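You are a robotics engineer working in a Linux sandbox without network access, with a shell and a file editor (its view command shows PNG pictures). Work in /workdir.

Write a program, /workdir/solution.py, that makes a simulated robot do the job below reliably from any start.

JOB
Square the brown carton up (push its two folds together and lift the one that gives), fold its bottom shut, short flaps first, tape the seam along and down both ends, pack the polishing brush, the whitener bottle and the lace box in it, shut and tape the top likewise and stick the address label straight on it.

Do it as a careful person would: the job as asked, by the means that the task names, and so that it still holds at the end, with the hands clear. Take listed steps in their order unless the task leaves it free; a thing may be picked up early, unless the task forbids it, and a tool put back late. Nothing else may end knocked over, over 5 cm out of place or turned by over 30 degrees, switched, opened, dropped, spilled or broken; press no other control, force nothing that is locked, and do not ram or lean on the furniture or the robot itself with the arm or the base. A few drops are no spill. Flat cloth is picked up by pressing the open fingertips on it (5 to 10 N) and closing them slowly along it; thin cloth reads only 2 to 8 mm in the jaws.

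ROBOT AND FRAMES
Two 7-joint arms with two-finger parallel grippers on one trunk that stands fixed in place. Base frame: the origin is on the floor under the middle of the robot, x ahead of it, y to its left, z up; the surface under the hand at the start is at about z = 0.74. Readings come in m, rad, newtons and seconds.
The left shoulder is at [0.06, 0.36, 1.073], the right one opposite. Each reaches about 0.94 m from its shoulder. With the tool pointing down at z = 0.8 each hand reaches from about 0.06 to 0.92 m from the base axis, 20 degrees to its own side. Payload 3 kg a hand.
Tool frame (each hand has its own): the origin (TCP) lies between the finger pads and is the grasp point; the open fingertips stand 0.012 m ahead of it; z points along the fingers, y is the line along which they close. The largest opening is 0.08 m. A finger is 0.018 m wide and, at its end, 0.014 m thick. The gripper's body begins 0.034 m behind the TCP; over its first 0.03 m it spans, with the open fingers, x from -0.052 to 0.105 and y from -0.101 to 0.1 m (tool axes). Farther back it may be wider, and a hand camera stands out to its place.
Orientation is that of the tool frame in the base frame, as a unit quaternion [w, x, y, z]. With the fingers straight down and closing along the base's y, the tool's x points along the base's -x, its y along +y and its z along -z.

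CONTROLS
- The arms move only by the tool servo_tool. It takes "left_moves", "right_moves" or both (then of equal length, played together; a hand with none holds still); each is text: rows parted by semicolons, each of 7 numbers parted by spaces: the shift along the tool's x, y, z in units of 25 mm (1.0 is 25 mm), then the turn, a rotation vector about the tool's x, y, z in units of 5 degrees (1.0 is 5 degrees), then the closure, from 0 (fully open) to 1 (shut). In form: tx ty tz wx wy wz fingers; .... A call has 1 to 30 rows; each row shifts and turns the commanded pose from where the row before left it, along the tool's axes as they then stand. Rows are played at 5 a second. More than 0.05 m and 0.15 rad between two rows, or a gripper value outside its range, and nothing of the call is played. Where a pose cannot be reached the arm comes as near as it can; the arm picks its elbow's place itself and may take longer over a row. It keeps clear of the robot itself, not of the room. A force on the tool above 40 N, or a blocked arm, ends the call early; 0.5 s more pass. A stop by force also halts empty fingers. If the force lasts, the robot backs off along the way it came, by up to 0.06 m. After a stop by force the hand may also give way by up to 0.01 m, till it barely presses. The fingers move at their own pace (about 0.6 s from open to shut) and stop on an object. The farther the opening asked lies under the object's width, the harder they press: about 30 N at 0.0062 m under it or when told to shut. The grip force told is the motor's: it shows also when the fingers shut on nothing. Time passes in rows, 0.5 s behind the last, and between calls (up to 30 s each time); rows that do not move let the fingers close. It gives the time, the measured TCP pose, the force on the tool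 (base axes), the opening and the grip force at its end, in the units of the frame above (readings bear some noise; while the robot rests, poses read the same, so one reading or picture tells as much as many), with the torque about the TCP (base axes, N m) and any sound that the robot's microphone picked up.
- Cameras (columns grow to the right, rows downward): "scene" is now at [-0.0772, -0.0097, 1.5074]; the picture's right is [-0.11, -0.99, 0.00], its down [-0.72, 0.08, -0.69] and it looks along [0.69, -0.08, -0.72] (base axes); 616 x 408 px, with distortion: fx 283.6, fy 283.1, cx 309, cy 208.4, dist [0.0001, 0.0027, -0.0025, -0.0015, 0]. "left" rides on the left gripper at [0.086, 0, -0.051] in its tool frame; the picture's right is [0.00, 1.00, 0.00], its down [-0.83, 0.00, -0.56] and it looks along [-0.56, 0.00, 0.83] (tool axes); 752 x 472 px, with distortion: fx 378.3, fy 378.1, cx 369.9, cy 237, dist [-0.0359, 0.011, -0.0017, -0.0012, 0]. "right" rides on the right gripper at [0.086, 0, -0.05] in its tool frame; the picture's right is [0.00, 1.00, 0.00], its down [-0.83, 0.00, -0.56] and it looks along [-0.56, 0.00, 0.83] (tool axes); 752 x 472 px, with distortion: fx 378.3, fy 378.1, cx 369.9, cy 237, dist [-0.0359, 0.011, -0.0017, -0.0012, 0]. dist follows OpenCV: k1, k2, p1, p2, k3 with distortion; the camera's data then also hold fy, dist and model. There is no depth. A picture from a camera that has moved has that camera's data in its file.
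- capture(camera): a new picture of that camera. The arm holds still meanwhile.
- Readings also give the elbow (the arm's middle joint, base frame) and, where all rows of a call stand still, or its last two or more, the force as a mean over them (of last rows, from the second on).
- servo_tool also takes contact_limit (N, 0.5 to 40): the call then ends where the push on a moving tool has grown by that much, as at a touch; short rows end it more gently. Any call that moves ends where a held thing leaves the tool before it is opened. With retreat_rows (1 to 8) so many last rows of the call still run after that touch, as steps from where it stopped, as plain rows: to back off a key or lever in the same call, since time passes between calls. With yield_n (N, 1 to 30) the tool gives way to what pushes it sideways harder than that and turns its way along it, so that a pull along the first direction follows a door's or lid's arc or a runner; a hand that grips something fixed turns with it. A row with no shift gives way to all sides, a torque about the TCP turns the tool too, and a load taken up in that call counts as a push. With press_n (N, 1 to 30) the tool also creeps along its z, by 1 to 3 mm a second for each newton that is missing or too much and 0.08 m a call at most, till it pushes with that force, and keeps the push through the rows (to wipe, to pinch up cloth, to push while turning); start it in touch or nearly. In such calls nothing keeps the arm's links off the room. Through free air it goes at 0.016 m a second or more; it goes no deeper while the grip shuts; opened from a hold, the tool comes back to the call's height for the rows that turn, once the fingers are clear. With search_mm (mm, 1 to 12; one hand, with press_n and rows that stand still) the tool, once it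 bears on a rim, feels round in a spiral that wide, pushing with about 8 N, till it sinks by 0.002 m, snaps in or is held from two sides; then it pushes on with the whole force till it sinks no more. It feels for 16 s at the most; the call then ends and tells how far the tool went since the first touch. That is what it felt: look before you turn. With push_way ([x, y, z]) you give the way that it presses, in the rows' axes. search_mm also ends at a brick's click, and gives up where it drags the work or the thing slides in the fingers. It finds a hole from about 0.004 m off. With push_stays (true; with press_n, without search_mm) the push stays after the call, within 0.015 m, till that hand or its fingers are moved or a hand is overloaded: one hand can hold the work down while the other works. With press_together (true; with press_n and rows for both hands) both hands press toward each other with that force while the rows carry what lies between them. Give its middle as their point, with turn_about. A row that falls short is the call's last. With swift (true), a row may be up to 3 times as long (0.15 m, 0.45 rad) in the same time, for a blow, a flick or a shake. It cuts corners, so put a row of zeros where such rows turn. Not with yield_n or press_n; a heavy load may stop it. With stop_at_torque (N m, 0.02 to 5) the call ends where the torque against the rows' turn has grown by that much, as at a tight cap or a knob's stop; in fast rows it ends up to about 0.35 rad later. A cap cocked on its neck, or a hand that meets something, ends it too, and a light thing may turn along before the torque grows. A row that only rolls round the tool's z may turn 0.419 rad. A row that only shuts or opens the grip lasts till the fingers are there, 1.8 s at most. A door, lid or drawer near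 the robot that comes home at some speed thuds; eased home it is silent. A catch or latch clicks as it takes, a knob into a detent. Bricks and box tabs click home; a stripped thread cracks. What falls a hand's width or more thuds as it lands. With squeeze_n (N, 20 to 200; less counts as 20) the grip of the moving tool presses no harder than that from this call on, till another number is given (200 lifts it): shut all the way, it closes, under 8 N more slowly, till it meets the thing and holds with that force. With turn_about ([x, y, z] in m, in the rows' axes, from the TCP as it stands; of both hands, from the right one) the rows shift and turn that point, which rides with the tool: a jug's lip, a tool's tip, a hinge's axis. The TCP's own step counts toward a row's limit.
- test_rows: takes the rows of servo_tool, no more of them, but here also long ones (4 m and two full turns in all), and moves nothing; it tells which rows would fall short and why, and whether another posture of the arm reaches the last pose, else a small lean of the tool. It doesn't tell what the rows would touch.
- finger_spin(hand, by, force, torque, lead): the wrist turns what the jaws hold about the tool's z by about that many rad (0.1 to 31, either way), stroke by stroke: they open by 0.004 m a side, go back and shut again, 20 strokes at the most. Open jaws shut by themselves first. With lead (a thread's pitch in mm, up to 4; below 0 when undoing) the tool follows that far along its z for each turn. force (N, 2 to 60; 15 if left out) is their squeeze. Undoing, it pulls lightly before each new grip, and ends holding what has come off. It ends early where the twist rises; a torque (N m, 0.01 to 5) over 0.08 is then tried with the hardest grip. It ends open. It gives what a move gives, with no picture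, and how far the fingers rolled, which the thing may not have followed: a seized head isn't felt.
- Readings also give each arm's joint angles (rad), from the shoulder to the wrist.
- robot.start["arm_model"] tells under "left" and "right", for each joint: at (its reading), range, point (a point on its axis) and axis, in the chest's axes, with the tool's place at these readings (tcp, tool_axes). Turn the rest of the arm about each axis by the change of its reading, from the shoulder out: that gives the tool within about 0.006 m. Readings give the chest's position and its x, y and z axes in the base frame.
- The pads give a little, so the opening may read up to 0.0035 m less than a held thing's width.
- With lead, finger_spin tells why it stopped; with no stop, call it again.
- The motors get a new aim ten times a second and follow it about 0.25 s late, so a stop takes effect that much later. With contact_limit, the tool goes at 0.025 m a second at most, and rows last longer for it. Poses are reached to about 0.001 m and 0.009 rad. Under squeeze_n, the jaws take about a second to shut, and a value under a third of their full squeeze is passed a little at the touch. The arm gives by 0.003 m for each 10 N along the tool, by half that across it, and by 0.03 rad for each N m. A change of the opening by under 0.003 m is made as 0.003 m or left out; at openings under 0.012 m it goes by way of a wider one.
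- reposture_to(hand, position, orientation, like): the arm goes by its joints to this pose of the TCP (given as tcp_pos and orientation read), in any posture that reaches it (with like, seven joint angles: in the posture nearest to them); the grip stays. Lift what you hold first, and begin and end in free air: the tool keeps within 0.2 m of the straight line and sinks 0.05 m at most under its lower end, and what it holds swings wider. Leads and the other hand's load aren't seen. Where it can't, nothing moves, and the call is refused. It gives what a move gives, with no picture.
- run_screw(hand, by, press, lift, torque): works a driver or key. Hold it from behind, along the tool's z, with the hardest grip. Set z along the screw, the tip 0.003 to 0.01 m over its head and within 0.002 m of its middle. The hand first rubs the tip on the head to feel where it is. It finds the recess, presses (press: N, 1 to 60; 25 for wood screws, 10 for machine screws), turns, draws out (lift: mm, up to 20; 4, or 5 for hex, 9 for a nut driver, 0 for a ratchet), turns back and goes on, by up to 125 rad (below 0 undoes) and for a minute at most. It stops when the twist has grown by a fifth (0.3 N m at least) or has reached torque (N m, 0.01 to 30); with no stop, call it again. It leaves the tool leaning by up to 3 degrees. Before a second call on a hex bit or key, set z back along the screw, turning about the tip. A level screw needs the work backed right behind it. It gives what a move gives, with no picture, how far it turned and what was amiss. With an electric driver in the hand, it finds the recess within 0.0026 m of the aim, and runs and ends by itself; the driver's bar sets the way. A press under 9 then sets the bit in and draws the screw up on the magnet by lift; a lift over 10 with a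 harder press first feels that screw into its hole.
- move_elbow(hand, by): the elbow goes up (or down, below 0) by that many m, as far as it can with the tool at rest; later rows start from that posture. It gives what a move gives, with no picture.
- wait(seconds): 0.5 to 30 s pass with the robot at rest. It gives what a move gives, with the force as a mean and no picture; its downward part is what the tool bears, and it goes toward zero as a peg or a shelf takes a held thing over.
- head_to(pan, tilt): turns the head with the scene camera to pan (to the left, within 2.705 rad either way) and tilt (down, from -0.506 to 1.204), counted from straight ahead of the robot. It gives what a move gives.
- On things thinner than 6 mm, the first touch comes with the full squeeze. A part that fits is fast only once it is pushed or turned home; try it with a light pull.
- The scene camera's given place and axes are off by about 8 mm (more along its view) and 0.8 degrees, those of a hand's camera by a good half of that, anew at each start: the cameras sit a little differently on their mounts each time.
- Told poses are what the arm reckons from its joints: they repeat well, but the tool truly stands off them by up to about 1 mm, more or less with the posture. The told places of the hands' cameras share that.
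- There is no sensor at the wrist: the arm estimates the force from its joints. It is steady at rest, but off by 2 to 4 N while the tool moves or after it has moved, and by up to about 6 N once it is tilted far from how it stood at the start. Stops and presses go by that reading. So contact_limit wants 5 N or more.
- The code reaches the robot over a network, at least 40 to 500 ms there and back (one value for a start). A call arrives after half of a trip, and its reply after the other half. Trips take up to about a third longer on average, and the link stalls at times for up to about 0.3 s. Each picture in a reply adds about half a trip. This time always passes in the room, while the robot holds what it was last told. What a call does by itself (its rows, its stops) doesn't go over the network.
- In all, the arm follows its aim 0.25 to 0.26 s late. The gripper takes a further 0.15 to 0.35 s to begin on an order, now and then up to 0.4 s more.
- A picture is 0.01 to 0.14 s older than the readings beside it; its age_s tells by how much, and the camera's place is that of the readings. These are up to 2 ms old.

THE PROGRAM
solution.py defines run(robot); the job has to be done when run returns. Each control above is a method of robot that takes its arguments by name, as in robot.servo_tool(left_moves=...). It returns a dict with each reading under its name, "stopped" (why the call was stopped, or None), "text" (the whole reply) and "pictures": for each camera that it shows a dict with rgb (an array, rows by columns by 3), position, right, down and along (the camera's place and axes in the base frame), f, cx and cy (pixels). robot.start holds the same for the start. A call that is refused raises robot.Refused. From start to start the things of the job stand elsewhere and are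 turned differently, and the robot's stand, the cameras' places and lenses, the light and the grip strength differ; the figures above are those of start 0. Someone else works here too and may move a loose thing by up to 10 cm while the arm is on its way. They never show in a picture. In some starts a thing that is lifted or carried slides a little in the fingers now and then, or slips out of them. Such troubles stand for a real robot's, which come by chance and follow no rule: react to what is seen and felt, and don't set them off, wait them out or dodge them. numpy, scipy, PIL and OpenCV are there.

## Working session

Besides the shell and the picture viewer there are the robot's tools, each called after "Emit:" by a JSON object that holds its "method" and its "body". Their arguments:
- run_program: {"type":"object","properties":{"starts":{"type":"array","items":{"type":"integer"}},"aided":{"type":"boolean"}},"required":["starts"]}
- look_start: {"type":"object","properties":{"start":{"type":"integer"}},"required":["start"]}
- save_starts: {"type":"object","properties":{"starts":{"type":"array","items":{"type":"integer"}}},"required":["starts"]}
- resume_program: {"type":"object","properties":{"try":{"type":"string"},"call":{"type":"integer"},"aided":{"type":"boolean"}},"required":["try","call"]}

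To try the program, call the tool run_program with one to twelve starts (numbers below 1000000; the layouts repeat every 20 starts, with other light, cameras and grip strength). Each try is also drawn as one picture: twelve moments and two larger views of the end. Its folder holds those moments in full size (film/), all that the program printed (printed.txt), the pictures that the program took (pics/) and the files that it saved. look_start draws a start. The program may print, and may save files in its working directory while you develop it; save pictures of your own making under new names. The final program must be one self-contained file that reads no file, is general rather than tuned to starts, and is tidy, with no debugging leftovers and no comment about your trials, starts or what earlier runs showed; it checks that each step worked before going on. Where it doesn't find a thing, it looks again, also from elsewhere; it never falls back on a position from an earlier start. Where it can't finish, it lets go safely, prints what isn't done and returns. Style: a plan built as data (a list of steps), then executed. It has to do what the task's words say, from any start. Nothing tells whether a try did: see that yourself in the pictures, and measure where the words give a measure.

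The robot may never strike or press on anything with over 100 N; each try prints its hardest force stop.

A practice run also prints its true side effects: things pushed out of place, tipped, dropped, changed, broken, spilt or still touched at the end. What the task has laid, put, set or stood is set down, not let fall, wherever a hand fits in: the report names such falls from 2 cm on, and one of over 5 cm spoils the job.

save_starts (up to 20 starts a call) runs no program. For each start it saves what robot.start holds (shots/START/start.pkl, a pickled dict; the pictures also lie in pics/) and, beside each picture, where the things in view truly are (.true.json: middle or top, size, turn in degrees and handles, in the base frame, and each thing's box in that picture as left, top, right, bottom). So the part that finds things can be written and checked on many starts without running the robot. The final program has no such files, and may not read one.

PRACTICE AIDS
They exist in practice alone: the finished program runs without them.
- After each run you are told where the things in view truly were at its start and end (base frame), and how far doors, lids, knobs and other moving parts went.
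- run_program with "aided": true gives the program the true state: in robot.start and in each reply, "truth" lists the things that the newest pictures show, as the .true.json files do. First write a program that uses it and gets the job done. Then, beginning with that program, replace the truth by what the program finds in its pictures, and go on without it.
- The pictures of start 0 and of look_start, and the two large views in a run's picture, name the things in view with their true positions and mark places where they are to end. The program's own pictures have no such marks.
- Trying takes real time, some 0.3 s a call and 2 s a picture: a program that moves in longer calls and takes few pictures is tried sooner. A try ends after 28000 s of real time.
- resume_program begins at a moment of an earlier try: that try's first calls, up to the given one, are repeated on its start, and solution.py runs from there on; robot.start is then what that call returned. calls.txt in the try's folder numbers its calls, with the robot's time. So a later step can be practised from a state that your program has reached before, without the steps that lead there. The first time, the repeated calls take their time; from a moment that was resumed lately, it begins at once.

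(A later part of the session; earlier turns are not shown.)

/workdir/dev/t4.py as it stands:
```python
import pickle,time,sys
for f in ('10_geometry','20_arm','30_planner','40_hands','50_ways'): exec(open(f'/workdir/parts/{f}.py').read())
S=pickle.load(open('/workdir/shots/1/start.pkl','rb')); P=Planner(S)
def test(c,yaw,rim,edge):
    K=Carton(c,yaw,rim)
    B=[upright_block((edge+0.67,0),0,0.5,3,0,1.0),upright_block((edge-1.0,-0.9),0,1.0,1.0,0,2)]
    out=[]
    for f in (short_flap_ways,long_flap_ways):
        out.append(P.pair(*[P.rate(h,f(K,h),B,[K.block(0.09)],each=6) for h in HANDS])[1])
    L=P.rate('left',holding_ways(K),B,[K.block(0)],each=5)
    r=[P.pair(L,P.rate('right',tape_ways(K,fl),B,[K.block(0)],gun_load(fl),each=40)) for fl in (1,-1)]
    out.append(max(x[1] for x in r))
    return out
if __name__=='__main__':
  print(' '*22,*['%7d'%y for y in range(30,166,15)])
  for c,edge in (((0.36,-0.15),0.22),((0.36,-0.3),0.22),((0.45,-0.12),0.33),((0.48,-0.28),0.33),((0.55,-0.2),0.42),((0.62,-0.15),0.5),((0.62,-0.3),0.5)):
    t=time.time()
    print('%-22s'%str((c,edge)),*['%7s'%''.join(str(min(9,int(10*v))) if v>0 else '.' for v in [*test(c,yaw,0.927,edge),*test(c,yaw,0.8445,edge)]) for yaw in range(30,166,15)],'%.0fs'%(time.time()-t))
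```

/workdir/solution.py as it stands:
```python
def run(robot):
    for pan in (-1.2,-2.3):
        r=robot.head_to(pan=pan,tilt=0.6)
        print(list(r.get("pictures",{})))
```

```bash
cd /workdir && cat parts/10_geometry.py parts/20_arm.py
```

```text
import math
from collections import namedtuple

import cv2
import numpy as np
from scipy.optimize import least_squares
from scipy.spatial.transform import Rotation

HANDS = ("left", "right")
OTHER = {"left": "right", "right": "left"}
TABLE = 0.74
TIP = 0.012
OPEN = 0.08
X, Y, Z = np.eye(3)

Pose = namedtuple("Pose", "p R gap")
Block = namedtuple("Block", "centre axes half")


class Trouble(Exception):
    """A step did not work out."""


# ---------------------------------------------------------------- geometry

def vec(*values):
    return np.array(values, float)


def unit(v):
    return np.asarray(v, float) / np.linalg.norm(v)


def sin(degrees):
    return math.sin(math.radians(degrees))


def cos(degrees):
    return math.cos(math.radians(degrees))


def heading(degrees):
    return vec(cos(degrees), sin(degrees), 0)


def bearing(v):
    return math.degrees(math.atan2(v[1], v[0]))


def wrap(degrees, period=360):
    return (degrees + period / 2) % period - period / 2


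def cross(a, b):
    return vec(a[1] * b[2] - a[2] * b[1], a[2] * b[0] - a[0] * b[2], a[0] * b[1] - a[1] * b[0])


def turn(axis, degrees):
    """The matrix of a turn about a unit axis."""
    K = np.array([[0, -axis[2], axis[1]], [axis[2], 0, -axis[0]], [-axis[1], axis[0], 0]])
    return np.eye(3) + sin(degrees) * K + (1 - cos(degrees)) * K @ K


def tool_axes(fingers, camera):
    """The tool's axes with the fingers along one direction and the camera towards another."""
    z = unit(fingers)
    x = unit(camera - z * (camera @ z))
    return np.column_stack([x, cross(z, x), z])


def leaning(towards, degrees):
    """The fingers' direction when the wrist leans from upright towards a level direction."""
    return -Z * cos(degrees) - towards * sin(degrees)


def placed(point, R, own, gap):
    """The pose that brings a point of the tool (own, in its axes) to a point of the room."""
    return Pose(point - R @ own, R, gap)


def shifted(pose, by, gap=None):
    return Pose(pose.p + by, pose.R, pose.gap if gap is None else gap)


def upright_block(xy, yaw, length, width, low, high):
    return Block(vec(xy[0], xy[1], (low + high) / 2), turn(Z, yaw), vec(length, width, high - low) / 2)


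def clearance(centres, radii, blocks):
    """The least distance from balls (... x m x 3) to any of the blocks."""
    least = np.full(centres.shape[:-2], 1.0)
    for block in blocks:
        out = np.abs((centres - block.centre) @ block.axes) - block.half
        inside = np.minimum(np.maximum(np.maximum(out[..., 0], out[..., 1]), out[..., 2]), 0)
        np.maximum(out, 0, out=out)
        least = np.minimum(least, (np.sqrt(np.einsum("...i,...i", out, out)) + inside - radii).min(-1))
    return least


def between(a, ra, b, rb):
    """The least distance between two sets of balls."""
    square = (a * a).sum(-1)[..., :, None] + (b * b).sum(-1)[..., None, :] - 2 * a @ b.swapaxes(-1, -2)
    return (np.sqrt(np.maximum(square, 0)) - ra[:, None] - rb).min((-1, -2))


# ---------------------------------------------------------------- the arms

def _hand_balls():
    fingers = [((0, s * y, z), r) for s in (-1, 1)
               for y, z, r in ((0.007, 0.004, 0.009), (0.011, -0.009, 0.010), (0.017, -0.023, 0.012))]
    body = [((0, y, -0.055), 0.022) for y in np.linspace(-0.08, 0.08, 7)]
    body += [((0, y, -0.08), 0.028) for y in np.linspace(-0.075, 0.075, 5)]
    body += [((-0.037, 0, -0.062), 0.021), ((0.093, 0, -0.06), 0.02), ((0.06, 0, -0.075), 0.012)]
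    body += [((0, y, -0.12), 0.028) for y in (-0.06, 0.06)]
    body += [((0, 0, z), 0.048) for z in (-0.125, -0.165, -0.205, -0.24)]
    centres = np.array([c for c, _ in fingers + body], float)
    spread = np.zeros_like(centres)
    spread[:len(fingers), 1] = np.sign(centres[:len(fingers), 1]) / 2
    return centres, spread, np.array([r for _, r in fingers + body])


HAND_CENTRES, HAND_SPREAD, HAND_RADII = _hand_balls()
FINGER_BALLS = 6
NO_LOAD = (np.zeros((0, 3)), np.zeros(0))
TRUNK = Block(vec(-0.14, 0, 1.0), np.eye(3), vec(0.14, 0.11, 0.6))


def hand_balls(p, R, gap, load=NO_LOAD):
    """Balls that cover the hand and what it carries, for arrays of poses."""
    own = np.concatenate([HAND_CENTRES, load[0]])
    spread = np.concatenate([HAND_SPREAD, 0 * load[0]])
    own = own + np.asarray(gap)[..., None, None] * spread
    return p[..., None, :] + own @ R.swapaxes(-1, -2), np.concatenate([HAND_RADII, load[1]])


class Arm:
    """Kinematics and a ball model of one arm, for many postures at once."""

    def __init__(self, model, chest):
        self.at = np.array(model["at"])
        self.low, self.high = np.array(model["range"]).T
        self.axis = np.array([unit(a) for a in model["axis"]])
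        self.point = np.array(model["point"]) + chest
        self.tcp = np.array(model["tcp"]) + chest
        self.tool = Rotation.from_matrix(np.array(model["tool_axes"]).T).as_matrix()
        self.cross = np.array([np.cross(np.eye(3), a) for a in self.axis])
        self.inward = -np.sign(self.point[0, 1])
        self.base = self.point[0] - np.outer([0.0, 0.1, 0.2, 0.3], Z), vec(0.085, 0.072, 0.072, 0.09)

    def forward(self, q):
        """Joint points, joint axes, TCP and tool axes of postures (n x 7)."""
        d = (q - self.at)[..., None, None]
        turns = np.eye(3) + np.sin(d) * self.cross + (1 - np.cos(d)) * (self.cross @ self.cross)
        R, t = np.broadcast_to(np.eye(3), (len(q), 3, 3)), np.zeros((len(q), 3))
        points, axes = np.empty((2, len(q), 7, 3))
        for i in range(7):
            points[:, i], axes[:, i] = R @ self.point[i] + t, R @ self.axis[i]
            R = R @ turns[:, i]
            t = points[:, i] - R @ self.point[i]
        return points, axes, R @ self.tcp + t, R @ self.tool

    def solve(self, q, p, R, steps, ease=0.0):
        """Postures near q that reach the poses, and their misses; ease draws them away from the joints' ends."""
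        middle, half = (self.low + self.high) / 2, (self.high - self.low) / 2
        for k in range(steps + 1):
            points, axes, tcp, tool = self.forward(q)
            error = np.hstack([p - tcp, 0.3 * Rotation.from_matrix(R @ tool.swapaxes(1, 2)).as_rotvec()])
            if k == steps:
                return q, np.linalg.norm(error, axis=1)
            J = np.concatenate([np.cross(axes, tcp[:, None] - points), 0.3 * axes], 2)
            u = (q - middle) / half
            free = -ease * (k < steps - 3) * (0.1 * u + 3 * u ** 7)
            rest = error - np.einsum("nij,ni->nj", J, free)
            step = (J @ np.linalg.solve(J.swapaxes(1, 2) @ J + 2e-4 * np.eye(6), rest[..., None]))[..., 0] + free
            q = np.clip(q + step / np.maximum(1, np.abs(step).max(1, keepdims=True) / 0.6), self.low, self.high)

    def slack(self, q):
        """How far a posture is from the nearest end of a joint, a stretched elbow counting as one."""
        return np.minimum(np.minimum(q - self.low, self.high - q).min(-1), 0.6 * (q[..., 3] - 0.55))

    def balls(self, q):
        """Balls that cover upper arm (5), forearm (5) and wrist (2)."""
        P, A, _, _ = self.forward(q.reshape(-1, 7))
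        along = A[:, 4] * np.sign(np.sum(A[:, 4] * (P[:, 4] - P[:, 3]), 1))[:, None]
        out = [(P[:, 1] + k * (P[:, 2] - P[:, 1]), 0.064) for k in (0.3, 0.55, 0.8)]
        out += [(P[:, 3] + k * A[:, 3], 0.064) for k in (-0.05, 0.05)]
        out += [(P[:, 4] - k * along, 0.06) for k in (0.3, 0.23)]
        out += [(P[:, 4] - k * along + 0.075 * self.inward * A[:, 5], 0.04) for k in (0.16, 0.1, 0.05)]
        out += [(P[:, 4] + k * self.inward * A[:, 5], 0.055) for k in (0.0, 0.07)]
        centres = np.stack([c for c, _ in out], 1)
        return centres.reshape(q.shape[:-1] + (len(out), 3)), np.array([r for _, r in out])

    def room(self, q, hand, blocks):
        """The arm's clearance from the blocks, from the trunk, from its own base and from its own hand."""
        centres, radii = self.balls(q)
        return np.minimum.reduce([
            clearance(centres, radii, [TRUNK, *blocks]),
            between(centres[..., 5:, :], radii[5:], *self.base),
            between(*hand, *self.base),
            between(*hand, centres[..., :9, :], radii[:9]) + 0.01])
```

```bash
cd /workdir && cat parts/30_planner.py parts/40_hands.py
```

```text
# ---------------------------------------------------------------- choosing postures

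Way = namedtuple("Way", "poses side cost note", defaults=(0, 0.0, None))
Choice = namedtuple("Choice", "way postures balls merit")


def merit(slack, room):
    """1 and more is comfortable, below 0 is impossible."""
    slack, room = (slack - 0.04) / 0.2, room / 0.02
    return np.minimum(np.minimum(slack, room), 1) + 0.1 * np.clip(slack, 0, 3) + 0.05 * np.clip(room, 0, 3)


class Planner:
    """Picks, among several ways to do a step, the one that leaves the arms most room."""

    def __init__(self, start):
        chest = np.array(start["chest position"])
        self.arms = {h: Arm(start["arm_model"][h], chest) for h in HANDS}
        self.random = np.random.default_rng(0)

    def seeds(self, hand, targets, each):
        arm = self.arms[hand]
        n = len(targets) * each
        q = self.random.uniform([0, -0.6, -1.5, 1.2, -2.2, 0.4, arm.low[6] + 0.5],
                                [0, 0.9, 1.5, 2.6, 2.2, 2.2, arm.high[6] - 0.5], (n, 7))
        offset = np.repeat(targets, each, 0) - arm.point[0]
        q[:, 0] = arm.axis[0, 2] * np.arctan2(offset[:, 1], offset[:, 0]) - 0.7 * q[:, 2]
        return np.clip(q, arm.low, arm.high)

    def rate(self, hand, ways, blocks, bulk=(), load=NO_LOAD, each=12, posture=None):
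        """Follows all ways from several postures, best first. Only the arm has to keep clear of the bulk."""
        arm = self.arms[hand]
        p = np.array([[pose.p for pose in way.poses] for way in ways])
        R = np.array([[pose.R for pose in way.poses] for way in ways])
        centres, radii = hand_balls(p, R, [[pose.gap for pose in way.poses] for way in ways], load)
        hand_room = 2 * clearance(centres, radii, [TRUNK, *blocks]).min(1)
        index = np.flatnonzero(hand_room > 0)
        if not len(index):
            return []
        if posture is None:
            q = self.seeds(hand, p[index, 0], each)
            index = np.repeat(index, each)
            q, miss = arm.solve(q, p[index, 0], R[index, 0], 14, ease=0.15)
        else:
            q, miss = arm.solve(np.tile(posture, (len(index), 1)), p[index, 0], R[index, 0], 5)
        track = q[:, None]
        for k in range(1, p.shape[1] + 1):
            good = (miss < 0.003) & (arm.slack(q) > 0.04)
            index, track = index[good], track[good]
            if not len(index):
                return []
            if k < p.shape[1]:
                q, miss = arm.solve(track[:, -1], p[index, k], R[index, k], 3)
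                miss += np.abs(q - track[:, -1]).max(1) > 1.0
                track = np.concatenate([track, q[:, None]], 1)
        floor = upright_block((0.6, 0), 0, 1.2, 3, 0, TABLE)._replace(centre=vec(0.8, 0, TABLE / 2))
        room = arm.room(track, (centres[index], radii), [floor, *blocks, *bulk]).min(1)
        worth = merit(arm.slack(track).min(1), np.minimum(room, hand_room[index]))
        worth -= np.array([way.cost for way in ways])[index] * (worth > 0) * np.minimum(worth, 1)
        worth *= 1 - 0.04 * np.abs(track[:, 0, :3] - vec(0, 0, 0)).sum(1)
        links, link_radii = arm.balls(track)
        return [Choice(ways[index[i]], track[i],
                       (np.concatenate([links[i], centres[index[i]]], 1), np.concatenate([link_radii, radii])),
                       worth[i]) for i in np.argsort(-worth) if worth[i] > 0]

    @staticmethod
    def pair(lefts, rights, keep=14):
        """The best two choices, one for each hand, that belong together and keep clear of each other."""
        best, best_merit = None, 0
        for side in {choice.way.side for choice in lefts}:
            L, R = (varied([c for c in choices if c.way.side == side], keep) for choices in (lefts, rights))
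            if not L or not R:
                continue
            right_balls = np.array([c.balls[0] for c in R])
            for left in L:
                if left.merit <= best_merit:
                    break
                room = between(*left.balls, right_balls, R[0].balls[1]).min(1)
                own = np.array([c.merit for c in R])
                worth = np.minimum(np.minimum(own, left.merit), room / 0.02) + 0.01 * (own + left.merit) * (room > 0)
                if worth.max() > best_merit:
                    best, best_merit = {"left": left, "right": R[worth.argmax()]}, worth.max()
        return best, best_merit


def varied(choices, keep):
    """The best few choices, leaving out those that repeat a way in nearly the same posture."""
    kept = []
    for choice in choices:
        if all(c.way is not choice.way or np.abs(c.postures[0] - choice.postures[0]).max() > 0.45 for c in kept):
            kept.append(choice)
            if len(kept) == keep:
                break
    return kept


# ---------------------------------------------------------------- moving

class Hands:
    """Drives both arms and keeps track of what they were told."""

    def __init__(self, robot):
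        self.robot = robot
        self.planner = Planner(robot.start)
        self.now = robot.start
        self.aim = {h: self.pose(h) for h in HANDS}
        self.load = {h: NO_LOAD for h in HANDS}

    def pose(self, hand):
        w, x, y, z = self.now[hand + "_orientation"]
        return Pose(np.array(self.now[hand + "_tcp_pos"]), Rotation.from_quat([x, y, z, w]).as_matrix(),
                    self.now[hand + "_finger_gap"])

    def posture(self, hand):
        return np.array(self.now[hand + "_joint angles"])

    def force(self, hand):
        return np.array(self.now[hand + "_contact_force"])

    def gap(self, hand):
        return self.now[hand + "_finger_gap"]

    def wait(self, seconds):
        self.now = self.robot.wait(seconds=seconds)

    def follow(self, tracks, step=0.04, swing=0.13, hold=0, **options):
        """Takes the hands through their poses together. Tells whether a touch ended it early."""
        rows = {h: [self.aim[h]] for h in tracks}
        for goals in zip(*tracks.values()):
            legs = {h: (rows[h][-1], goal, Rotation.from_matrix(rows[h][-1].R.T @ goal.R).as_rotvec())
                    for h, goal in zip(tracks, goals)}
            count = max(math.ceil(max(np.linalg.norm(b.p - a.p) / step, np.linalg.norm(w) / swing, 0.5) - 1e-6)
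                        for a, b, w in legs.values())
            for h, (a, b, w) in legs.items():
                rows[h] += [Pose(a.p + (b.p - a.p) * k, a.R @ Rotation.from_rotvec(w * k).as_matrix(), b.gap)
                            for k in np.arange(1, count + 1) / count]
        for h in rows:
            rows[h] += [rows[h][-1]] * hold
        for first in range(0, len(next(iter(rows.values()))) - 1, 30):
            part = {h: rows[h][first:first + 31] for h in rows}
            self.now = self.robot.servo_tool(**{h + "_moves": self.text(part[h]) for h in part}, **options)
            short = "out of reach" in self.now["text"]
            for h in part:
                free = short or self.now["stopped"] or "press_n" in options
                self.aim[h] = self.pose(h)._replace(gap=part[h][-1].gap) if free else part[h][-1]
            if short:
                raise Trouble(next(line for line in self.now["text"].split("\n") if "out of reach" in line))
            if self.now["stopped"]:
                if "contact_limit" in options and "changed by" in self.now["stopped"]:
                    return True
                raise Trouble(self.now["stopped"])
        return False

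    @staticmethod
    def text(poses):
        rows = []
        for a, b in zip(poses, poses[1:]):
            spin = Rotation.from_matrix(a.R.T @ b.R).as_rotvec(degrees=True) / 5
            closure = min(1.0, max(0.0, 1 - b.gap / OPEN))
            rows.append(" ".join(f"{v:.5f}" for v in (*(a.R.T @ (b.p - a.p) / 0.025), *spin, closure)))
        return ";".join(rows)

    def move(self, hand, *poses, **options):
        return self.follow({hand: poses}, **options)

    def shift(self, hand, by, gap=None, **options):
        return self.move(hand, shifted(self.aim[hand], by, gap), **options)

    def grip(self, gaps, hold=3, **options):
        self.follow({h: [self.aim[h]._replace(gap=gap)] for h, gap in gaps.items()}, hold=hold, **options)

    def balls(self, hand, q):
        """Balls that cover an arm, its hand and its load in postures q (n x 7)."""
        arm = self.planner.arms[hand]
        _, _, p, R = arm.forward(q)
        own = hand_balls(p, R, np.full(len(q), max(self.gap(hand), self.aim[hand].gap)), self.load[hand])
        links = arm.balls(q)
        return own, (np.concatenate([links[0], own[0]], 1), np.concatenate([links[1], own[1]]))

    def room(self, hand, q, other, blocks):
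        own, whole = self.balls(hand, q)
        return np.minimum.reduce([clearance(*own, [TRUNK, *blocks]), self.planner.arms[hand].room(q, own, blocks),
                                  between(*whole, *self.balls(OTHER[hand], other[None])[1]) - 0.01])

    def route(self, hand, begin, end, other, blocks):
        """Postures to pass through so that the arm gets from begin to end clear of everything, or None."""
        arm, random = self.planner.arms[hand], self.planner.random
        needed = min(0.03, self.room(hand, np.array([begin, end]), other, blocks).min() - 0.004)
        if needed < -0.025:
            return None
        k = np.linspace(0, 1, 14)[:, None]

        def free(a, b):
            line = a[..., None, :] + (b - a)[..., None, :] * k
            return self.room(hand, line.reshape(-1, 7), other, blocks).reshape(-1, len(k)).min(1) > needed

        if free(begin, end)[0]:
            return [end]
        for spread in (0.3, 0.6, 0.9):
            vias = begin + (end - begin) * random.uniform(0.1, 0.9, (120, 1)) + random.normal(0, spread, (120, 7))
            vias = vias[arm.slack(vias) > 0.15]
            vias = vias[np.argsort(np.linalg.norm(vias - begin, axis=1) + np.linalg.norm(vias - end, axis=1))]
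            vias = vias[self.room(hand, vias, other, blocks) > 0.04]
            vias = vias[free(begin, vias)] if len(vias) else vias
            vias = vias[free(vias, end)] if len(vias) else vias
            if len(vias):
                return [vias[0], end]
        return None

    def swing(self, hand, route, last=None):
        """Goes through the postures by the joints, in legs short enough to stay on the checked line."""
        for end in route:
            begin = self.posture(hand)
            legs = math.ceil(np.abs((end - begin) * vec(1, 1, 1, 1, 0.7, 0.7, 0.4)).max() / 0.9)
            for k in range(1, legs + 1):
                q = begin + (end - begin) * k / legs
                _, _, p, R = self.planner.arms[hand].forward(q[None])
                p, R = (last.p, last.R) if last and end is route[-1] and k == legs else (p[0], R[0])
                x, y, z, w = Rotation.from_matrix(R).as_quat()
                try:
                    self.now = self.robot.reposture_to(hand=hand, position=p.tolist(), orientation=[w, x, y, z],
                                                       like=q.tolist())
                except self.robot.Refused as refusal:
                    raise Trouble(f"the {hand} arm found no way: {refusal}") from None
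                if self.now["stopped"]:
                    self.aim[hand] = self.pose(hand)._replace(gap=self.aim[hand].gap)
                    raise Trouble(self.now["stopped"])
                self.aim[hand] = Pose(p, R, self.aim[hand].gap)

    def parking(self, hand):
        """A posture high up on the arm's own side."""
        arm = self.planner.arms[hand]
        p, R = vec(0.42, -arm.inward * 0.40, 1.2), tool_axes(-Z, -X)
        return arm.solve(vec(0, -0.2, 0, 2.0, 0, 1.2, 0)[None], p, R, 12)[0][0]

    def take_up(self, choices, blocks):
        """Brings the arms to the first postures of their choices, making way for each other where need be."""
        goals = [(h, c.postures[0], c.way.poses[0]) for h, c in choices.items()]
        parks = [(h, self.parking(h), None) for h in HANDS]
        for before in ([], parks[:1], parks[1:], parks, parks[::-1]):
            for order in (goals, goals[::-1])[:len(goals)]:
                q, routes = {h: self.posture(h) for h in HANDS}, []
                for hand, end, last in before + order:
                    routes.append((hand, self.route(hand, q[hand], end, q[OTHER[hand]], blocks), last))
                    if routes[-1][1] is None:
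                        break
                    q[hand] = end
                else:
                    for hand, route, last in routes:
                        self.swing(hand, route, last)
                    return
        raise Trouble("the arms found no free way")
```

```bash
cd /workdir && cat parts/50_ways.py; cat dev/aid.py; cat make.sh; cat dev/t6.py
```

```text
# ---------------------------------------------------------------- the carton and the ways to work on it

LENGTH, WIDTH, HEIGHT = 0.24, 0.17, 0.101
CARD, FLAP = 0.0035, 0.085
ROLLER, ROLLER_RADIUS = vec(0.142, -0.0495, 0), 0.012
GUN_GRIP = vec(-0.048, -0.017, 0)


class Carton:
    """A squared carton: its middle on the table, the heading of its length and the height of its long hinges."""

    def __init__(self, middle, yaw, rim):
        self.middle, self.yaw, self.rim = vec(middle[0], middle[1], 0), yaw, rim
        self.along, self.across = heading(yaw), heading(yaw + 90)

    def at(self, along, across, up):
        return self.middle + along * self.along + across * self.across + (self.rim + up) * Z

    def block(self, up):
        return upright_block(self.middle, self.yaw, LENGTH + 2 * CARD, WIDTH + 2 * CARD, TABLE, self.rim + up)


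def pressing(point, normal, R, off=0.0):
    """The pose in which the shut fingertips touch a surface at a point, or stand off it."""
    own = np.abs(normal @ R)
    return placed(point + normal * (0.009 * own[0] + 0.014 * own[1] + off), R, TIP * Z, 0.0)


def short_flap_ways(carton, hand):
    """The open hand's inner finger folds a short flap in and down, then creases it against its wall."""
    line = [(-0.025, 0.125), (-0.025, 0.065), (-0.01, 0.065), (0.015, 0.055), (0.03, 0.04), (0.04, 0.02), (0.042, 0),
            (0.042, -0.038), (0.023, -0.038), (0.042, -0.038), (0.042, 0.02), (0.03, 0.125)]
    ways = []
    for end in (1, -1):
        out = end * carton.along
        for side in (1, -1):
            R = tool_axes(-Z, side * carton.across * cos(20) + out * sin(20))
            inner = vec(0, -0.047 * np.sign(R[:, 1] @ out), TIP)
            poses = [placed(carton.at(end * (LENGTH / 2 - d), 0, z - 0.004), R, inner, OPEN) for d, z in line]
            ways.append(Way(poses, end if hand == "left" else -end))
    return ways


def long_flap_ways(carton, hand):
    """The shut fingers push a long flap over from outside, press it and lift off."""
    line = [(0, 0.125, 0.03), (0, 0.066, 0.03), (0, 0.066, 0.004), (15, 0.066, 0), (35, 0.06, 0), (60, 0.052, 0),
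            (78, 0.045, 0), (92, 0.042, 0), (50, 0.052, 0.004), (25, 0.08, 0.02), (0, 0.125, 0.03)]
    ways = []
    for side in (1, -1):
        out = side * carton.across
        holds = [(tool_axes(leaning(out, lean), turn(Z, yaw) @ out), 0.004 * abs(lean - 20) + 0.003 * abs(yaw))
                 for lean in (0, 15, 30, 45) for yaw in (-30, 0, 30)]
        for end in (1, -1):
            for skew in (0, 30, 60):
                towards = end * carton.along * cos(skew) + out * sin(skew)
                holds.append((tool_axes(leaning(towards, 24), towards), 0.15))
        for R, cost in holds:
            poses = []
            for angle, radius, off in line:
                normal = out * cos(angle) + Z * sin(angle)
                point = carton.at(0, side * WIDTH / 2, 0) + radius * (Z * cos(angle) - out * sin(angle))
                poses.append(pressing(point, normal, R, CARD + off))
            ways.append(Way(poses, side if hand == "left" else -side, cost))
    return ways


def gun_in_tool(flip):
    """The gun's axes in the tool's."""
    return np.diag([flip * -1.0, flip, -1.0])


def gun_load(flip):
    balls = [(vec(0.036, 0.011, 0) + 0.028 * heading(a), 0.031) for a in range(0, 360, 60)]
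    balls += [(ROLLER + z * Z, 0.015) for z in (-0.013, 0.013)] + [(vec(0.11, -0.032, 0), 0.028)]
    balls += [(vec(x, -0.017, 0), 0.02) for x in (-0.08, -0.11, -0.138)]
    return np.array([gun_in_tool(flip) @ (c - GUN_GRIP) for c, _ in balls]), np.array([r for _, r in balls])


def gun_pose(roller, travel, lean, flip):
    """The hand's pose with the roller at a point and the gun's handle leaning ahead by an angle."""
    x, y = -Z * cos(lean) - travel * sin(lean), Z * sin(lean) - travel * cos(lean)
    axes = np.column_stack([x, y, cross(x, y)])
    return Pose(roller + axes @ (GUN_GRIP - ROLLER), axes @ gun_in_tool(flip), 0.0)


def tape_ways(carton, flip):
    end, r = LENGTH / 2 + CARD, ROLLER_RADIUS
    line = [(-end - 0.06, 0.05, -10), (-end - 0.035, -0.06, -10), (-end - r, -0.06, -10), (-end - r, 0, -5),
            (-end, r, 0), (-0.07, r, 5), (-0.07, r, 5), (-0.07, r, 5), (0, r, 20), (0.07, r, 35), (0.1, r, 42), (0.1, r, 42), (0.1, r, 42),
            (end, r, 50), (end + r, 0, 55), (end + r, -0.06, 55), (end + 0.02, -0.06, 30), (end + 0.06, 0.05, 30)]
    return [Way([gun_pose(carton.at(way * a, 0, CARD + z), way * carton.along, lean, flip) for a, z, lean in line], way)
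            for way in (1, -1)]


def holding_ways(carton):
    """The spread fingers hold both long flaps down ahead of the gun, go round it and hold the carton behind it."""
    ways = []
    for way in (1, -1):
        travel, aside = way * carton.along, -way * carton.across
        for camera in (1, -1):
            for ahead, behind in ((0, 0), (20, 0), (0, -20), (20, -20), (20, 20), (-10, -20)):
                def over(a, out, up, lean):
                    R = tool_axes(leaning(travel, lean), camera * travel)
                    return placed(carton.at(way * a, 0, CARD + up + 0.009 * abs(sin(lean))) + out * aside, R, TIP * Z,
                                  0.056)
                for wide in (0.14, 0.19):
                    poses = [over(0.06, 0, 0.11, ahead)] + [over(0.06, 0, 0, ahead)] * 5
                    poses += [over(0.06, 0, 0.06, ahead), over(0.06, wide, 0.08, ahead), over(0, wide, 0.08, 0)]
                    poses += [over(-0.06, wide, 0.08, behind)] * 2 + [over(-0.06, 0, 0.06, behind)]
                    poses += [over(-0.06, 0, 0, behind)] * 5 + [over(-0.06, 0, 0.11, behind)]
                    ways.append(Way(poses, way))
    return ways


MODEL={'left': {'at': [0.00977, -0.21817, 0.01344, 2.31099, 0.00332, 1.05016, 0.02251], 'range': [[-2.86234, 2.86234], [-1.72788, 1.72788], [-2.86234, 2.86234], [0.10472, 3.03687], [-2.86234, 2.86234], [-0.57596, 3.12414], [-3.64774, 2.07694]], 'point': [[0.06, 0.36, 0.0], [0.06, 0.36, 0.0], [-0.0084, 0.3607, 0.3085], [0.0721, 0.3588, 0.3264], [0.446, 0.3506, 0.2064], [0.446, 0.3506, 0.2064], [0.5339, 0.3487, 0.0993]], 'axis': [[0.0, 0.0, -1.0], [0.0098, 1.0, 0.0], [0.2164, -0.0021, -0.9763], [0.0228, 0.9997, 0.0029], [-0.8666, 0.0183, 0.4986], [0.0211, 0.9998, 0.0], [0.0014, 0.0, 1.0]], 'slides': [False,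 False, False, False, False, False, False], 'tcp': [0.5337, 0.3487, -0.0007], 'tool_axes': [[-1.0, -0.0013, 0.0014], [-0.0013, 1.0, 0.0], [-0.0014, 0.0, -1.0]]}, 'right': {'at': [0.19478, -0.11118, 0.09774, 2.18341, 0.01326, 1.06832, 0.28606], 'range': [[-2.86234, 2.86234], [-1.72788, 1.72788], [-2.86234, 2.86234], [0.10472, 3.03687], [-2.86234, 2.86234], [-0.57596, 3.12414], [-3.64774, 2.07694]], 'point': [[0.06, -0.36, 0.0], [0.06, -0.36, 0.0], [0.0256, -0.3668, 0.3141], [0.1041, -0.3431, 0.3232], [0.4649, -0.236, 0.2107], [0.4649, -0.236, 0.2107], [0.5493, -0.2111, 0.1037]], 'axis': [[0.0, 0.0, 1.0], [-0.1935, 0.9811, 0.0], [-0.1088, -0.0215, 0.9938], [-0.2877, 0.9577, -0.0108], [0.841, 0.2472, -0.4812], [-0.2815, 0.9595, 0.0009], [0.0001, 0.0009, -1.0]], 'slides': [False, False, False, False, False, False, False], 'tcp': [0.5493, -0.211, 0.0037], 'tool_axes': [[-1.0, 0.0006, -0.0001], [0.0006, 1.0, 0.0009], [0.0001, 0.0009, -1.0]]}}
np.set_printoptions(precision=4,suppress=True,linewidth=200)
def begin(robot):
    robot.start.setdefault("arm_model",MODEL)
    if "left_tcp_pos" not in robot.start: robot.start.update(robot.wait(seconds=0.5))
    H=Hands(robot)
    for h in HANDS:
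        if H.now[h+"_grasp_force"]>8: H.aim[h]=H.aim[h]._replace(gap=0.0)
    return H
def st(H,tag="",full=False):
    T={t["name"]:t for t in H.now.get("truth",[])}
    c=T.get("brown carton",{}); g=T.get("red tape gun")
    o=" ".join("".join(w[0] for w in n.split()[2:]).upper()+"=%.0f"%t["now"] for n,t in T.items() if ("flap" in n and abs(t["now"])>2) or "left wall" in n)
    x=[{k:v for k,v in t.items() if k!="box"} for n,t in T.items() if "tape" in n and "gun" not in n]
    extra=[l for l in H.now["text"].split("\n") if not l.startswith(("left","right","chest","head","time_s"))]
    print(" ",tag,H.now["time_s"],H.force("left"),H.force("right"),*((c.get("centre"),c.get("yaw"),c.get("tilt"),o,("G",g["centre"],g.get("yaw"),g.get("tilt")) if g else "") if full else ()),x or "",extra or "")
def snap(H,*cams):
    T={}
    for c in cams or ["scene"]:
        for t in H.robot.capture(camera=c).get("truth",[]): T[t["name"]]=t
    return T
def look_at(H,hand,target,dirs,dist,B,bulk,off=0):
    ways=[]
    for look in dirs:
        look=unit(look)
        for roll in range(0,360,30):
            R=turn(look,roll)@tool_axes(look,vec(0.1,0.2,1))@turn(Y,34)@turn(vec(0.83,0,0.56)/np.hypot(.83,.56),off)
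            ways.append(Way([placed(target-dist*look,R,vec(0.086,0,-0.05),H.aim[hand].gap)]))
    C=H.planner.rate(hand,ways,B+bulk+[upright_block((0.8,0),0,1.1,3,0,0.8)],[],H.load[hand],each=8)
    for c in C[:12]:
        try: H.take_up({hand:c},B+bulk); return snap(H,hand)
        except Trouble as e: print(e)
#!/bin/sh
# usage: make.sh extra...   concatenates parts and extras into solution.py
cd /workdir && cat parts/[0-8]*.py "$@" > solution.py && python3 -m py_compile solution.py
exec(open('/workdir/dev/t4.py').read().split("if __name__")[0])
def gun_in_tool(flip,tilt):
    return np.diag([flip*-1.0,flip,-1.0])@turn(Y,-tilt).T
def load(flip,tilt,grip):
    balls = [(vec(0.036, 0.011, 0) + 0.028 * heading(a), 0.031) for a in range(0, 360, 60)]
    balls += [(vec(x, -0.017, 0), 0.02) for x in (-0.138,)]
    return np.array([gun_in_tool(flip,tilt) @ (c - grip) for c, _ in balls]), np.array([r for _, r in balls])
def gp(roller,travel,lean,flip,tilt,grip):
    x, y = -Z * cos(lean) - travel * sin(lean), Z * sin(lean) - travel * cos(lean)
    axes = np.column_stack([x, y, cross(x, y)])
    return Pose(roller + axes @ (grip - ROLLER), axes @ gun_in_tool(flip,tilt).T, 0.0)
def ways(K,flip,tilt,grip):
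    end, r = LENGTH / 2 + CARD, ROLLER_RADIUS
    line=[(-end-0.03,0.02,3),(-end-0.025,-0.055,3),(-end,r,3),(-0.06,r,5),(0,r,15),(0.06,r,30),(end,r,45),(end+r+0.02,-0.055,45),(end+0.05,0.03,35)]
    return [Way([gp(K.at(a,0,CARD+z),K.along,l,flip,tilt,grip) for a,z,l in line])]
if __name__=='__main__':
  print(gun_in_tool(-1,25).T[:,2])
  for flip,tilt,gx in ((1,0,-0.048),(-1,0,-0.048),(-1,25,-0.05),(-1,45,-0.125)):
    grip=vec(gx,-0.017,0)
    print('flip',flip,'tilt',tilt,'   travel 0..345 step 15;  bottom | top')
    for edge in (0.22,0.35,0.5):
      B=[upright_block((edge+0.71,0),0,0.5,3,0,1.0),upright_block((edge-1.0,-0.9),0,1.0,1.0,0,2)]
      for c in ((edge+0.13,-0.1),(edge+0.13,-0.3),(edge+0.26,-0.1),(edge+0.26,-0.3)):
        o=[]
        for rim in (0.927,0.8445):
            W=[]
            s=''
            for yaw in range(0,360,15):
                K=Carton(c,yaw,rim)
                C=P.rate('right',ways(K,flip,tilt,grip),B,[K.block(0)],load(flip,tilt,grip),each=50)
                s+=str(min(9,int(10*C[0].merit))) if C else '.'
            o.append(s)
        print('  %.2f (%.2f,%.2f)'%(edge,*c),*o,sep='  ')
```

```bash
cd /workdir && cat runs/009_start1/solution.py | tail -n 70; echo ------; cat runs/010_start1/solution.py | tail -n 50
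```

```text
        a=unit(dirv)
        yaw=math.degrees(math.atan2(a[1],a[0])) if np.hypot(a[0],a[1])>1e-6 else roll
        el=math.degrees(math.acos(-a[2]))
        R=Rz(yaw)@Ry(-(el-34))@DOWN
        c=np.array(target)-a*dist
        s.move(h,c-R@V(0.086,0,-0.051),R)
        return s.r.capture(camera=h)
    def snap(s,*cams,show=True):
        T={}
        for c in cams or ['scene']:
            r=s.r.capture(camera=c)
            for t in r.get('truth',[]): T[t['name']]=t
        if show: s.tr(T.values())
        return T
    def tr(s,T=None):
        T=s.last.get('truth',[]) if T is None else T
        o=[]
        for t in T:
            n=t['name']
            if n=='brown carton': o.insert(0,f"C {t['centre']} yaw {t.get('yaw')} tilt {t.get('tilt')}")
            elif n=='brown carton inside': o.append(f"in {t.get('top')}")
            elif n.startswith('brown carton'): o.append(''.join(w[0] for w in n.split()[2:]).upper()+f"={t['now']:.0f}")
            elif 'tape' in n and 'gun' not in n: o.append(str({k:v for k,v in t.items() if k not in('box',)}))
        print('   T:',' '.join(o))
def cst(b):
    T={t['name']:t for t in b.last['truth']}
    c=T.get('brown carton',{})
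    w=[T[k]['now'] for k in ('brown carton left wall','brown carton right wall') if k in T]
    print('   ',b.last['left_contact_force'],b.last['right_contact_force'],w[:1],c.get('centre'),c.get('yaw'),c.get('tilt'),' '.join(''.join(w[0] for w in n.split()[2:]).upper()+f"={t['now']:.0f}" for n,t in T.items() if 'flap' in n and abs(t['now'])>0.9),(b.last['stopped'] or '')[:80])
def run(robot):
    b=B(robot)
    robot.head_to(pan=-0.2,tilt=0.9)
    x=0.48; yA=0.055
    def P(h,y,z,lean):
        s=1 if h=='left' else -1
        R=frame([0,-s*sind(lean),-cosd(lean)],[0,1,0])
        return V(x,y,z)-R@V(-s*0.009,0,0.012),R,1
    ll,zl,lr=6,0.7432,8
    b.both(P('left',yA+0.007,0.9,ll),P('right',yA-0.417,0.9,lr),show=False)
    b.both(P('left',yA+0.007,zl,ll),P('right',yA-0.417,0.749,lr),show=False); b.snap(show=False)
    def st(th):
        d=np.interp(th,[2,10,30],[0.007,0.005,0.001]); a=yA-np.interp(th,[2,90],[0,0.03])
        t=0.0035
        y1=a+t*sind(th)
        zb=0.057*cosd(ll)+0.043*sind(ll); lat=0.043*cosd(ll)-0.057*sind(ll)
        y2=a+t/sind(th)-zb/math.tan(math.radians(th))+lat
        return P('left',max(y1,y2)-d,zl,ll),P('right',a-0.24-0.17*cosd(th)+d,0.743+0.17*sind(th),lr)
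    b.both(*st(2),hold=2,step=0.002,show=False); cst(b)
    for a0,a1 in ((2,8),(8,30),(30,60),(60,90),(90,25)):
        W=[st(a) for a in np.linspace(a0,a1,12)[1:]]
        b.path({'left':[w[0] for w in W],'right':[w[1] for w in W]},hold=2,show=False); cst(b)
        if b.last['stopped']: return
    b.both((b.cmd['left'][0]+V(0,0.01,0),),(b.cmd['right'][0]+V(0,-0.02,0),),show=False)
    b.both(([0.4,0.1,1.0],),([0.45,-0.5,1.05],),show=False)
    T=b.snap()
    f=T['brown carton back bottom flap']; print(f)
    c=V(*f['centre']); e=V(c[0]-0.043,c[1]+0.06,c[2])
    RP=lambda p: frame([cosd(p),0,-sind(p)],[0,1,0])
    b.move('left',e+V(-0.06,0,0.1),RP(45),0,show=False)
    b.move('left',e+V(-0.05,0,0.02),RP(45),0,show=False)
    b.move('left',e+V(0.025,0,0.0),RP(45),0); b.snap('scene','left')
    # hook up
    piv=V(e[0]+0.274,e[1],0.74)
    def at(a): return piv+Ry(a)@(e+V(0.012,0,0)-piv)
    b.path({'left':[(at(a)+V(0,0,0.03*(1-a/45)),RP(45)) for a in range(5,46,5)]},show=False); cst(b); b.snap('scene','left')
    b.move('left',g=1); cst(b)
    b.path({'left':[(at(a)+V(-0.15*(a-45)/45,0,0.01*(a-45)/45),RP(a)) for a in range(50,91,5)]},show=False); cst(b); b.snap('scene')
    b.rel('left',[0,0,-0.01],step=0.003); cst(b)
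    b.move('left',g=0.4); cst(b)
    b.rel('left',[0,0,0.1]); b.snap('scene')
------
    def rel(s,h,d,**kw): return s.move(h,s.cmd[h][0]+np.array(d),**kw)
    def both(s,l,r,**kw): return s.path({'left':[l],'right':[r]},**kw)
    def look(s,h,target,dirv,dist,roll=0):
        a=unit(dirv)
        yaw=math.degrees(math.atan2(a[1],a[0])) if np.hypot(a[0],a[1])>1e-6 else roll
        el=math.degrees(math.acos(-a[2]))
        R=Rz(yaw)@Ry(-(el-34))@DOWN
        c=np.array(target)-a*dist
        s.move(h,c-R@V(0.086,0,-0.051),R)
        return s.r.capture(camera=h)
    def snap(s,*cams,show=True):
        T={}
        for c in cams or ['scene']:
            r=s.r.capture(camera=c)
            for t in r.get('truth',[]): T[t['name']]=t
        if show: s.tr(T.values())
        return T
    def tr(s,T=None):
        T=s.last.get('truth',[]) if T is None else T
        o=[]
        for t in T:
            n=t['name']
            if n=='brown carton': o.insert(0,f"C {t['centre']} yaw {t.get('yaw')} tilt {t.get('tilt')}")
            elif n=='brown carton inside': o.append(f"in {t.get('top')}")
            elif n.startswith('brown carton'): o.append(''.join(w[0] for w in n.split()[2:]).upper()+f"={t['now']:.0f}")
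            elif 'tape' in n and 'gun' not in n: o.append(str({k:v for k,v in t.items() if k not in('box',)}))
        print('   T:',' '.join(o))
def cst(b):
    T={t['name']:t for t in b.last['truth']}
    c=T.get('brown carton',{})
    w=[T[k]['now'] for k in ('brown carton left wall','brown carton right wall') if k in T]
    print('   ',b.last['left_contact_force'],b.last['right_contact_force'],w[:1],c.get('centre'),c.get('yaw'),c.get('tilt'),' '.join(''.join(w[0] for w in n.split()[2:]).upper()+f"={t['now']:.0f}" for n,t in T.items() if 'flap' in n and abs(t['now'])>0.9),(b.last['stopped'] or '')[:80])
def run(robot):
    b=B(robot)
    T=b.snap()
    f=T['brown carton back bottom flap']
    c=V(*f['centre']); e=V(c[0]-0.043,c[1]+0.075,c[2]-0.002)
    RP=lambda p: frame([cosd(p),0,-sind(p)],[0,1,0])
    H=lambda pt,p,gap: (pt-RP(p)@V(0,-gap/2,-0.013),RP(p),1-gap/0.08)
    b.move('left',*H(e+V(-0.06,0,0.08),40,0.05),show=False)
    b.move('left',*H(e+V(-0.04,0,-0.008),40,0.05),show=False)
    b.move('left',*H(e+V(0,0,-0.008),40,0.05))
    piv=V(e[0]+0.274,e[1],0.74)
    def at(a): return piv+Ry(a)@(e-piv)
    b.path({'left':[H(at(a),40,0.05) for a in range(0,36,5)]},show=False); cst(b); b.snap('scene','left')
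    b.path({'left':[H(at(35),40,g) for g in (0.04,0.03,0.02,0.01,0.0)]},hold=3); cst(b)
    b.path({'left':[H(at(a)+V(-0.13*(a-35)/55,0,0.01*(a-35)/55),max(a,40),0) for a in range(40,91,5)]},show=False); cst(b); b.snap('scene')
    b.rel('left',[0,0,-0.01],step=0.003); cst(b)
    b.move('left',g=0.4); cst(b)
    b.rel('left',[0,0,0.1]); b.snap('scene')
```

```bash
cd /workdir && cat dev/ortho.py dev/pic.py dev/c1.py dev/mont.py dev/zoom.py; cat shots/1/pics/*scene*.true.json | head -c 3500; ls shots/1/pics; cat shots/1/pics/000_scene.json
```

```text
import pickle,numpy as np,cv2,json
def proj(p,P):
    d=P-p['position']; z=d@p['along']; x=d@p['right']/z; y=d@p['down']/z
    k1,k2,p1,p2,k3=p['dist']; r2=x*x+y*y; k=1+k1*r2+k2*r2*r2+k3*r2**3
    u=x*k+2*p1*x*y+p2*(r2+2*x*x); v=y*k+p1*(r2+2*y*y)+2*p2*x*y
    return np.stack([p['f']*u+p['cx'],p['fy']*v+p['cy']],-1)
def ortho(p,x0,x1,y0,y1,res,z=0.745):
    X,Y=np.meshgrid(np.arange(x1,x0,-res),np.arange(y1,y0,-res),indexing='ij')
    uv=proj(p,np.stack([X,Y,np.full_like(X,z)],-1)).astype(np.float32)
    return cv2.remap(p['rgb'],uv[...,0],uv[...,1],cv2.INTER_LINEAR)
if __name__=='__main__':
    res=0.003; ims=[]
    for s in range(20):
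        d=pickle.load(open(f'shots/{s}/start.pkl','rb'))
        im=ortho(d['pictures']['scene'],0,0.95,-0.8,0.45,res).copy()
        px=lambda x,y:(int((0.45-y)/res),int((0.95-x)/res))
        for y in(0.36,-0.36): cv2.circle(im,px(0.06,y),int(0.07/res),(255,0,0),1)
        for x in(0.3,0.5,0.7):
            for y in(0.2,0,-0.2,-0.4): cv2.circle(im,px(x,y),1,(0,0,255),-1)
        cv2.putText(im,str(s),(5,20),0,0.7,(255,255,0),2); ims.append(im)
    W=np.vstack([np.hstack(ims[i*4:i*4+4]) for i in range(5)])
    cv2.imwrite('my/ortho.png',W[...,::-1])
import json,numpy as np,cv2
from PIL import Image
def load(f):
    p=json.load(open(f.replace('.png','.json')))
    p={k:(np.array(v) if isinstance(v,list) else v) for k,v in p.items()}
    p['rgb']=np.array(Image.open(f).convert('RGB')); return p
def ray(p,u,v):
    K=np.array([[p['f'],0,p['cx']],[0,p['fy'],p['cy']],[0,0,1]])
    x,y=cv2.undistortPoints(np.array([[[u,v]]],float),K,p['dist'])[0,0]
    return p['along']+x*p['right']+y*p['down']
def tri(obs):
    A=np.zeros((3,3));b=np.zeros(3)
    for p,u,v in obs:
        d=ray(p,u,v); d/=np.linalg.norm(d); M=np.eye(3)-np.outer(d,d); A+=M; b+=M@p['position']
    return np.linalg.solve(A,b)
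import pickle,json,glob
exec(open('dev/ortho.py').read().split('if __name__')[0])
np.set_printoptions(precision=2,suppress=True,linewidth=220)
def truth(s):
    T={}
    for f in glob.glob(f'shots/{s}/pics/*.true.json'):
        for t in json.load(open(f))['things']: T[t['name']]=t
    return T
res={}
ims=[]
for s in range(20):
    d=pickle.load(open(f'shots/{s}/start.pkl','rb')); p=d['pictures']['scene']; T=truth(s)
    L=np.log(cv2.GaussianBlur(p['rgb'].astype(np.float32),(0,0),0.7)+8)
    F=np.dstack([L[...,1],L[...,0]-L[...,1],L[...,2]-L[...,1]])
    wood=(F[...,2]<-0.15)&(F[...,2]>-0.6)&(F[...,1]>-0.05)&(F[...,1]<0.3)&(F[...,0]>4.2)
    ref=np.median(F[wood],0); F-=ref
    print(s,ref,wood.mean().round(2),[n[:7] for n in ('red tape gun','leaflet','brown carton','label feeder','lace box','polishing brush','whitener bottle') if n not in T])
    def at(name,P):
        u,v=proj(p,np.array(P)).round().astype(int); res.setdefault(name,[]).append(np.median(F[v-1:v+2,u-1:u+2].reshape(-1,3),0))
    for n,dz in (('lace box',0.015),('polishing brush',0.019),('whitener bottle',0.035),('brown carton',0.008),('brown carton back wall',0),('address label',0)):
        if n in T: at(n,np.array(T[n]['centre'])+[0,0,dz])
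    if 'whitener bottle' in T: at('body',np.array(T['whitener bottle']['centre'])+[-0.02,0,-0.005])
    if 'label feeder' in T: at('feeder',np.array(T['label feeder']['centre'])+[-0.05,0,-0.01])
    if 'red tape gun' in T: at('handle',np.array(T['red tape gun']['handles'][0])+[0,0,0.01])
    if s in (0,3,9,13,15,19): ims.append(np.clip(np.dstack([F[...,1]*900+128,F[...,0]*120+128,F[...,2]*500+128]),0,255).astype(np.uint8))
for n,v in res.items(): v=np.array(v); print(n,len(v),np.median(v,0),v.min(0),v.max(0))
cv2.imwrite('my/m.png',np.vstack([np.hstack(ims[i:i+2]) for i in (0,2,4)])[...,::-1])
import sys
from PIL import Image, ImageDraw
# usage: mont.py out cols scale rot files...
out,cols,scale,rot=sys.argv[1],int(sys.argv[2]),float(sys.argv[3]),int(sys.argv[4])
fs=sys.argv[5:]
ims=[]
for f in fs:
    im=Image.open(f).convert('RGB')
    if rot and 'scene' not in f and 'film' not in f: im=im.rotate(rot)
    im=im.resize((int(im.width*scale),int(im.height*scale)),Image.LANCZOS)
    ImageDraw.Draw(im).text((4,4),'/'.join(f.split('/')[-1:]),fill=(255,255,0))
    ims.append(im)
w=max(i.width for i in ims);h=max(i.height for i in ims)
W=Image.new('RGB',(w*cols,h*((len(ims)+cols-1)//cols)))
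for k,im in enumerate(ims): W.paste(im,((k%cols)*w,(k//cols)*h))
W.save(out)
import sys,glob
from PIL import Image
# zoom.py n[:l,t,r,b] ... pictures counted from the end of the newest run
fs=sorted(glob.glob(sorted(glob.glob('/workdir/runs/*'))[-1]+'/pics/*.png'))
ims=[]
for a in sys.argv[1:]:
    n,_,box=a.partition(':'); im=Image.open(fs[-int(n)]).convert('RGB')
    if 'scene' not in fs[-int(n)]: im=im.rotate(180)
    if box: im=im.crop(tuple(map(int,box.split(','))))
    s=min(720/im.width,480/im.height); ims.append(im.resize((int(im.width*s),int(im.height*s)),Image.LANCZOS))
W=Image.new('RGB',(720*min(2,len(ims)),480*((len(ims)+1)//2)))
for k,im in enumerate(ims): W.paste(im,(720*(k%2),480*(k//2)))
W.save('/workdir/my/m.png')
{"time_s": 0.0, "things": [{"name": "brown carton", "centre": [0.48, -0.065, 0.742], "size": [0.24, 0.101, 0.004], "yaw": -90.0, "tilt": 0, "foot_top_z": [0.74, 0.743]}, {"name": "polishing brush", "centre": [0.415, 0.125, 0.759], "size": [0.12, 0.042, 0.038], "yaw": 0.0, "tilt": 0, "foot_top_z": [0.74, 0.778], "box": [271, 204, 288, 241]}, {"name": "brown carton inside", "top": [0.435, -0.065, 0.828], "size": [0.228, 0.158], "yaw": -90.0}, {"name": "whitener bottle", "centre": [0.387, 0.207, 0.775], "size": [0.042, 0.042, 0.071], "yaw": 10.0, "tilt": 0, "foot_top_z": [0.74, 0.811], "box": [244, 216, 260, 238]}, {"name": "lace box", "centre": [0.353, 0.321, 0.755], "size": [0.085, 0.048, 0.03], "yaw": 67.0, "tilt": 0, "foot_top_z": [0.74, 0.77], "box": [197, 225, 231, 251]}, {"name": "address label", "centre": [0.59, 0.18, 0.815], "size": [0.076, 0.114, 0.0], "yaw": -90.0, "tilt": 0, "foot_top_z": [0.814, 0.816], "box": [254, 158, 281, 183]}, {"name": "brown carton back top flap", "centre": [0.574, -0.235, 0.752], "handles": [[0.609, -0.235, 0.752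]], "moves": "turns", "axis": [0.0, 1.0, 0.0], "pivot": [0.531, -0.235, 0.752], "now": 0.0, "shut_open": [90.0, 0.0], "box": [354, 178, 425, 199]}, {"name": "steel rod", "centre": [0.505, 0.452, 0.762], "size": [0.308, 0.012, 0.012], "yaw": 0.0, "tilt": 11, "foot_top_z": [0.755, 0.769], "box": [169, 164, 200, 237]}, {"name": "brown carton back wall", "centre": [0.48, -0.235, 0.752], "moves": "turns", "axis": [-1.0, 0.0, 0.0], "pivot": [0.48, -0.355, 0.75], "now": 178.0, "shut_open": [90.0, 0.0], "box": [354, 197, 432, 225]}, {"name": "steel rod", "centre": [0.505, 0.486, 0.762], "size": [0.308, 0.012, 0.012], "yaw": 0.0, "tilt": 11, "foot_top_z": [0.755, 0.769], "box": [158, 164, 191, 237]}, {"name": "label feeder", "centre": [0.616, 0.18, 0.777], "size": [0.12, 0.118, 0.075], "yaw": -90.0, "tilt": 0, "foot_top_z": [0.74, 0.815], "box": [249, 153, 289, 190]}, {"name": "steel rod", "centre": [0.505, 0.52, 0.762], "size": [0.308, 0.012, 0.012], "yaw": 0.0, "tilt": 11, "foot_top_z": [0.755, 0.769], "box": [147, 163, 182, 236]}, {"name": "brown carton back bottom flap", "centre": [0.386, -0.235, 0.752], "handles": [[0.352, -0.274, 0.752]], "moves": "turns", "axis": [0.0, -1.0, 0.0], "pivot": [0.429, -0.235, 0.752], "now": 0.0, "shut_open": [90.0, 0.0], "box": [357, 222, 437, 249]}, {"name": "brown carton front top flap", "centre": [0.574, -0.065, 0.742], "handles": [[0.609, -0.065, 0.742]], "moves": "turns", "axis": [0.0, -1.0, 0.0], "pivot": [0.531, -0.065, 0.742], "now": 0.0, "shut_open": [90.0, 0.0], "box": [352, 181, 354, 198]}, {"name": "steel rod", "centre": [0.505, 0.554, 0.762], "size": [0.308, 0.012, 0.012], "yaw": 0.0, "tilt": 11, "foot_top_z": [0.755, 0.769], "box": [136, 163, 173, 236]}, {"name": "brown carton left top flap", "centre": [0.57, -0.03, 0.749], "handles":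 [[0.605, -0.03, 0.749]], "moves": "turns", "axis": [0.0, 1.0, -0.03], "pivot": [0.527, -0.03, 0.749], "now": 0.0, "shut_open": [90.0, 0.0], "box": [305, 179, 353, 199]}]}000_left.json
000_left.png
000_left.true.json
000_right.json
000_right.png
000_right.true.json
000_scene.json
000_scene.png
000_scene.true.json
{"position": [-0.0815, 0.0045, 1.4942], "right": [0.0543, -0.9985, 0.0], "down": [-0.7999, -0.0435, -0.5985], "along": [0.5976, 0.0325, -0.8011], "f": 288.5, "cx": 309.0, "cy": 208.4, "fy": 288.1, "dist": [0.0001, 0.0027, -0.0025, -0.0015, 0], "model": "radial", "age_s": 0.049}
```

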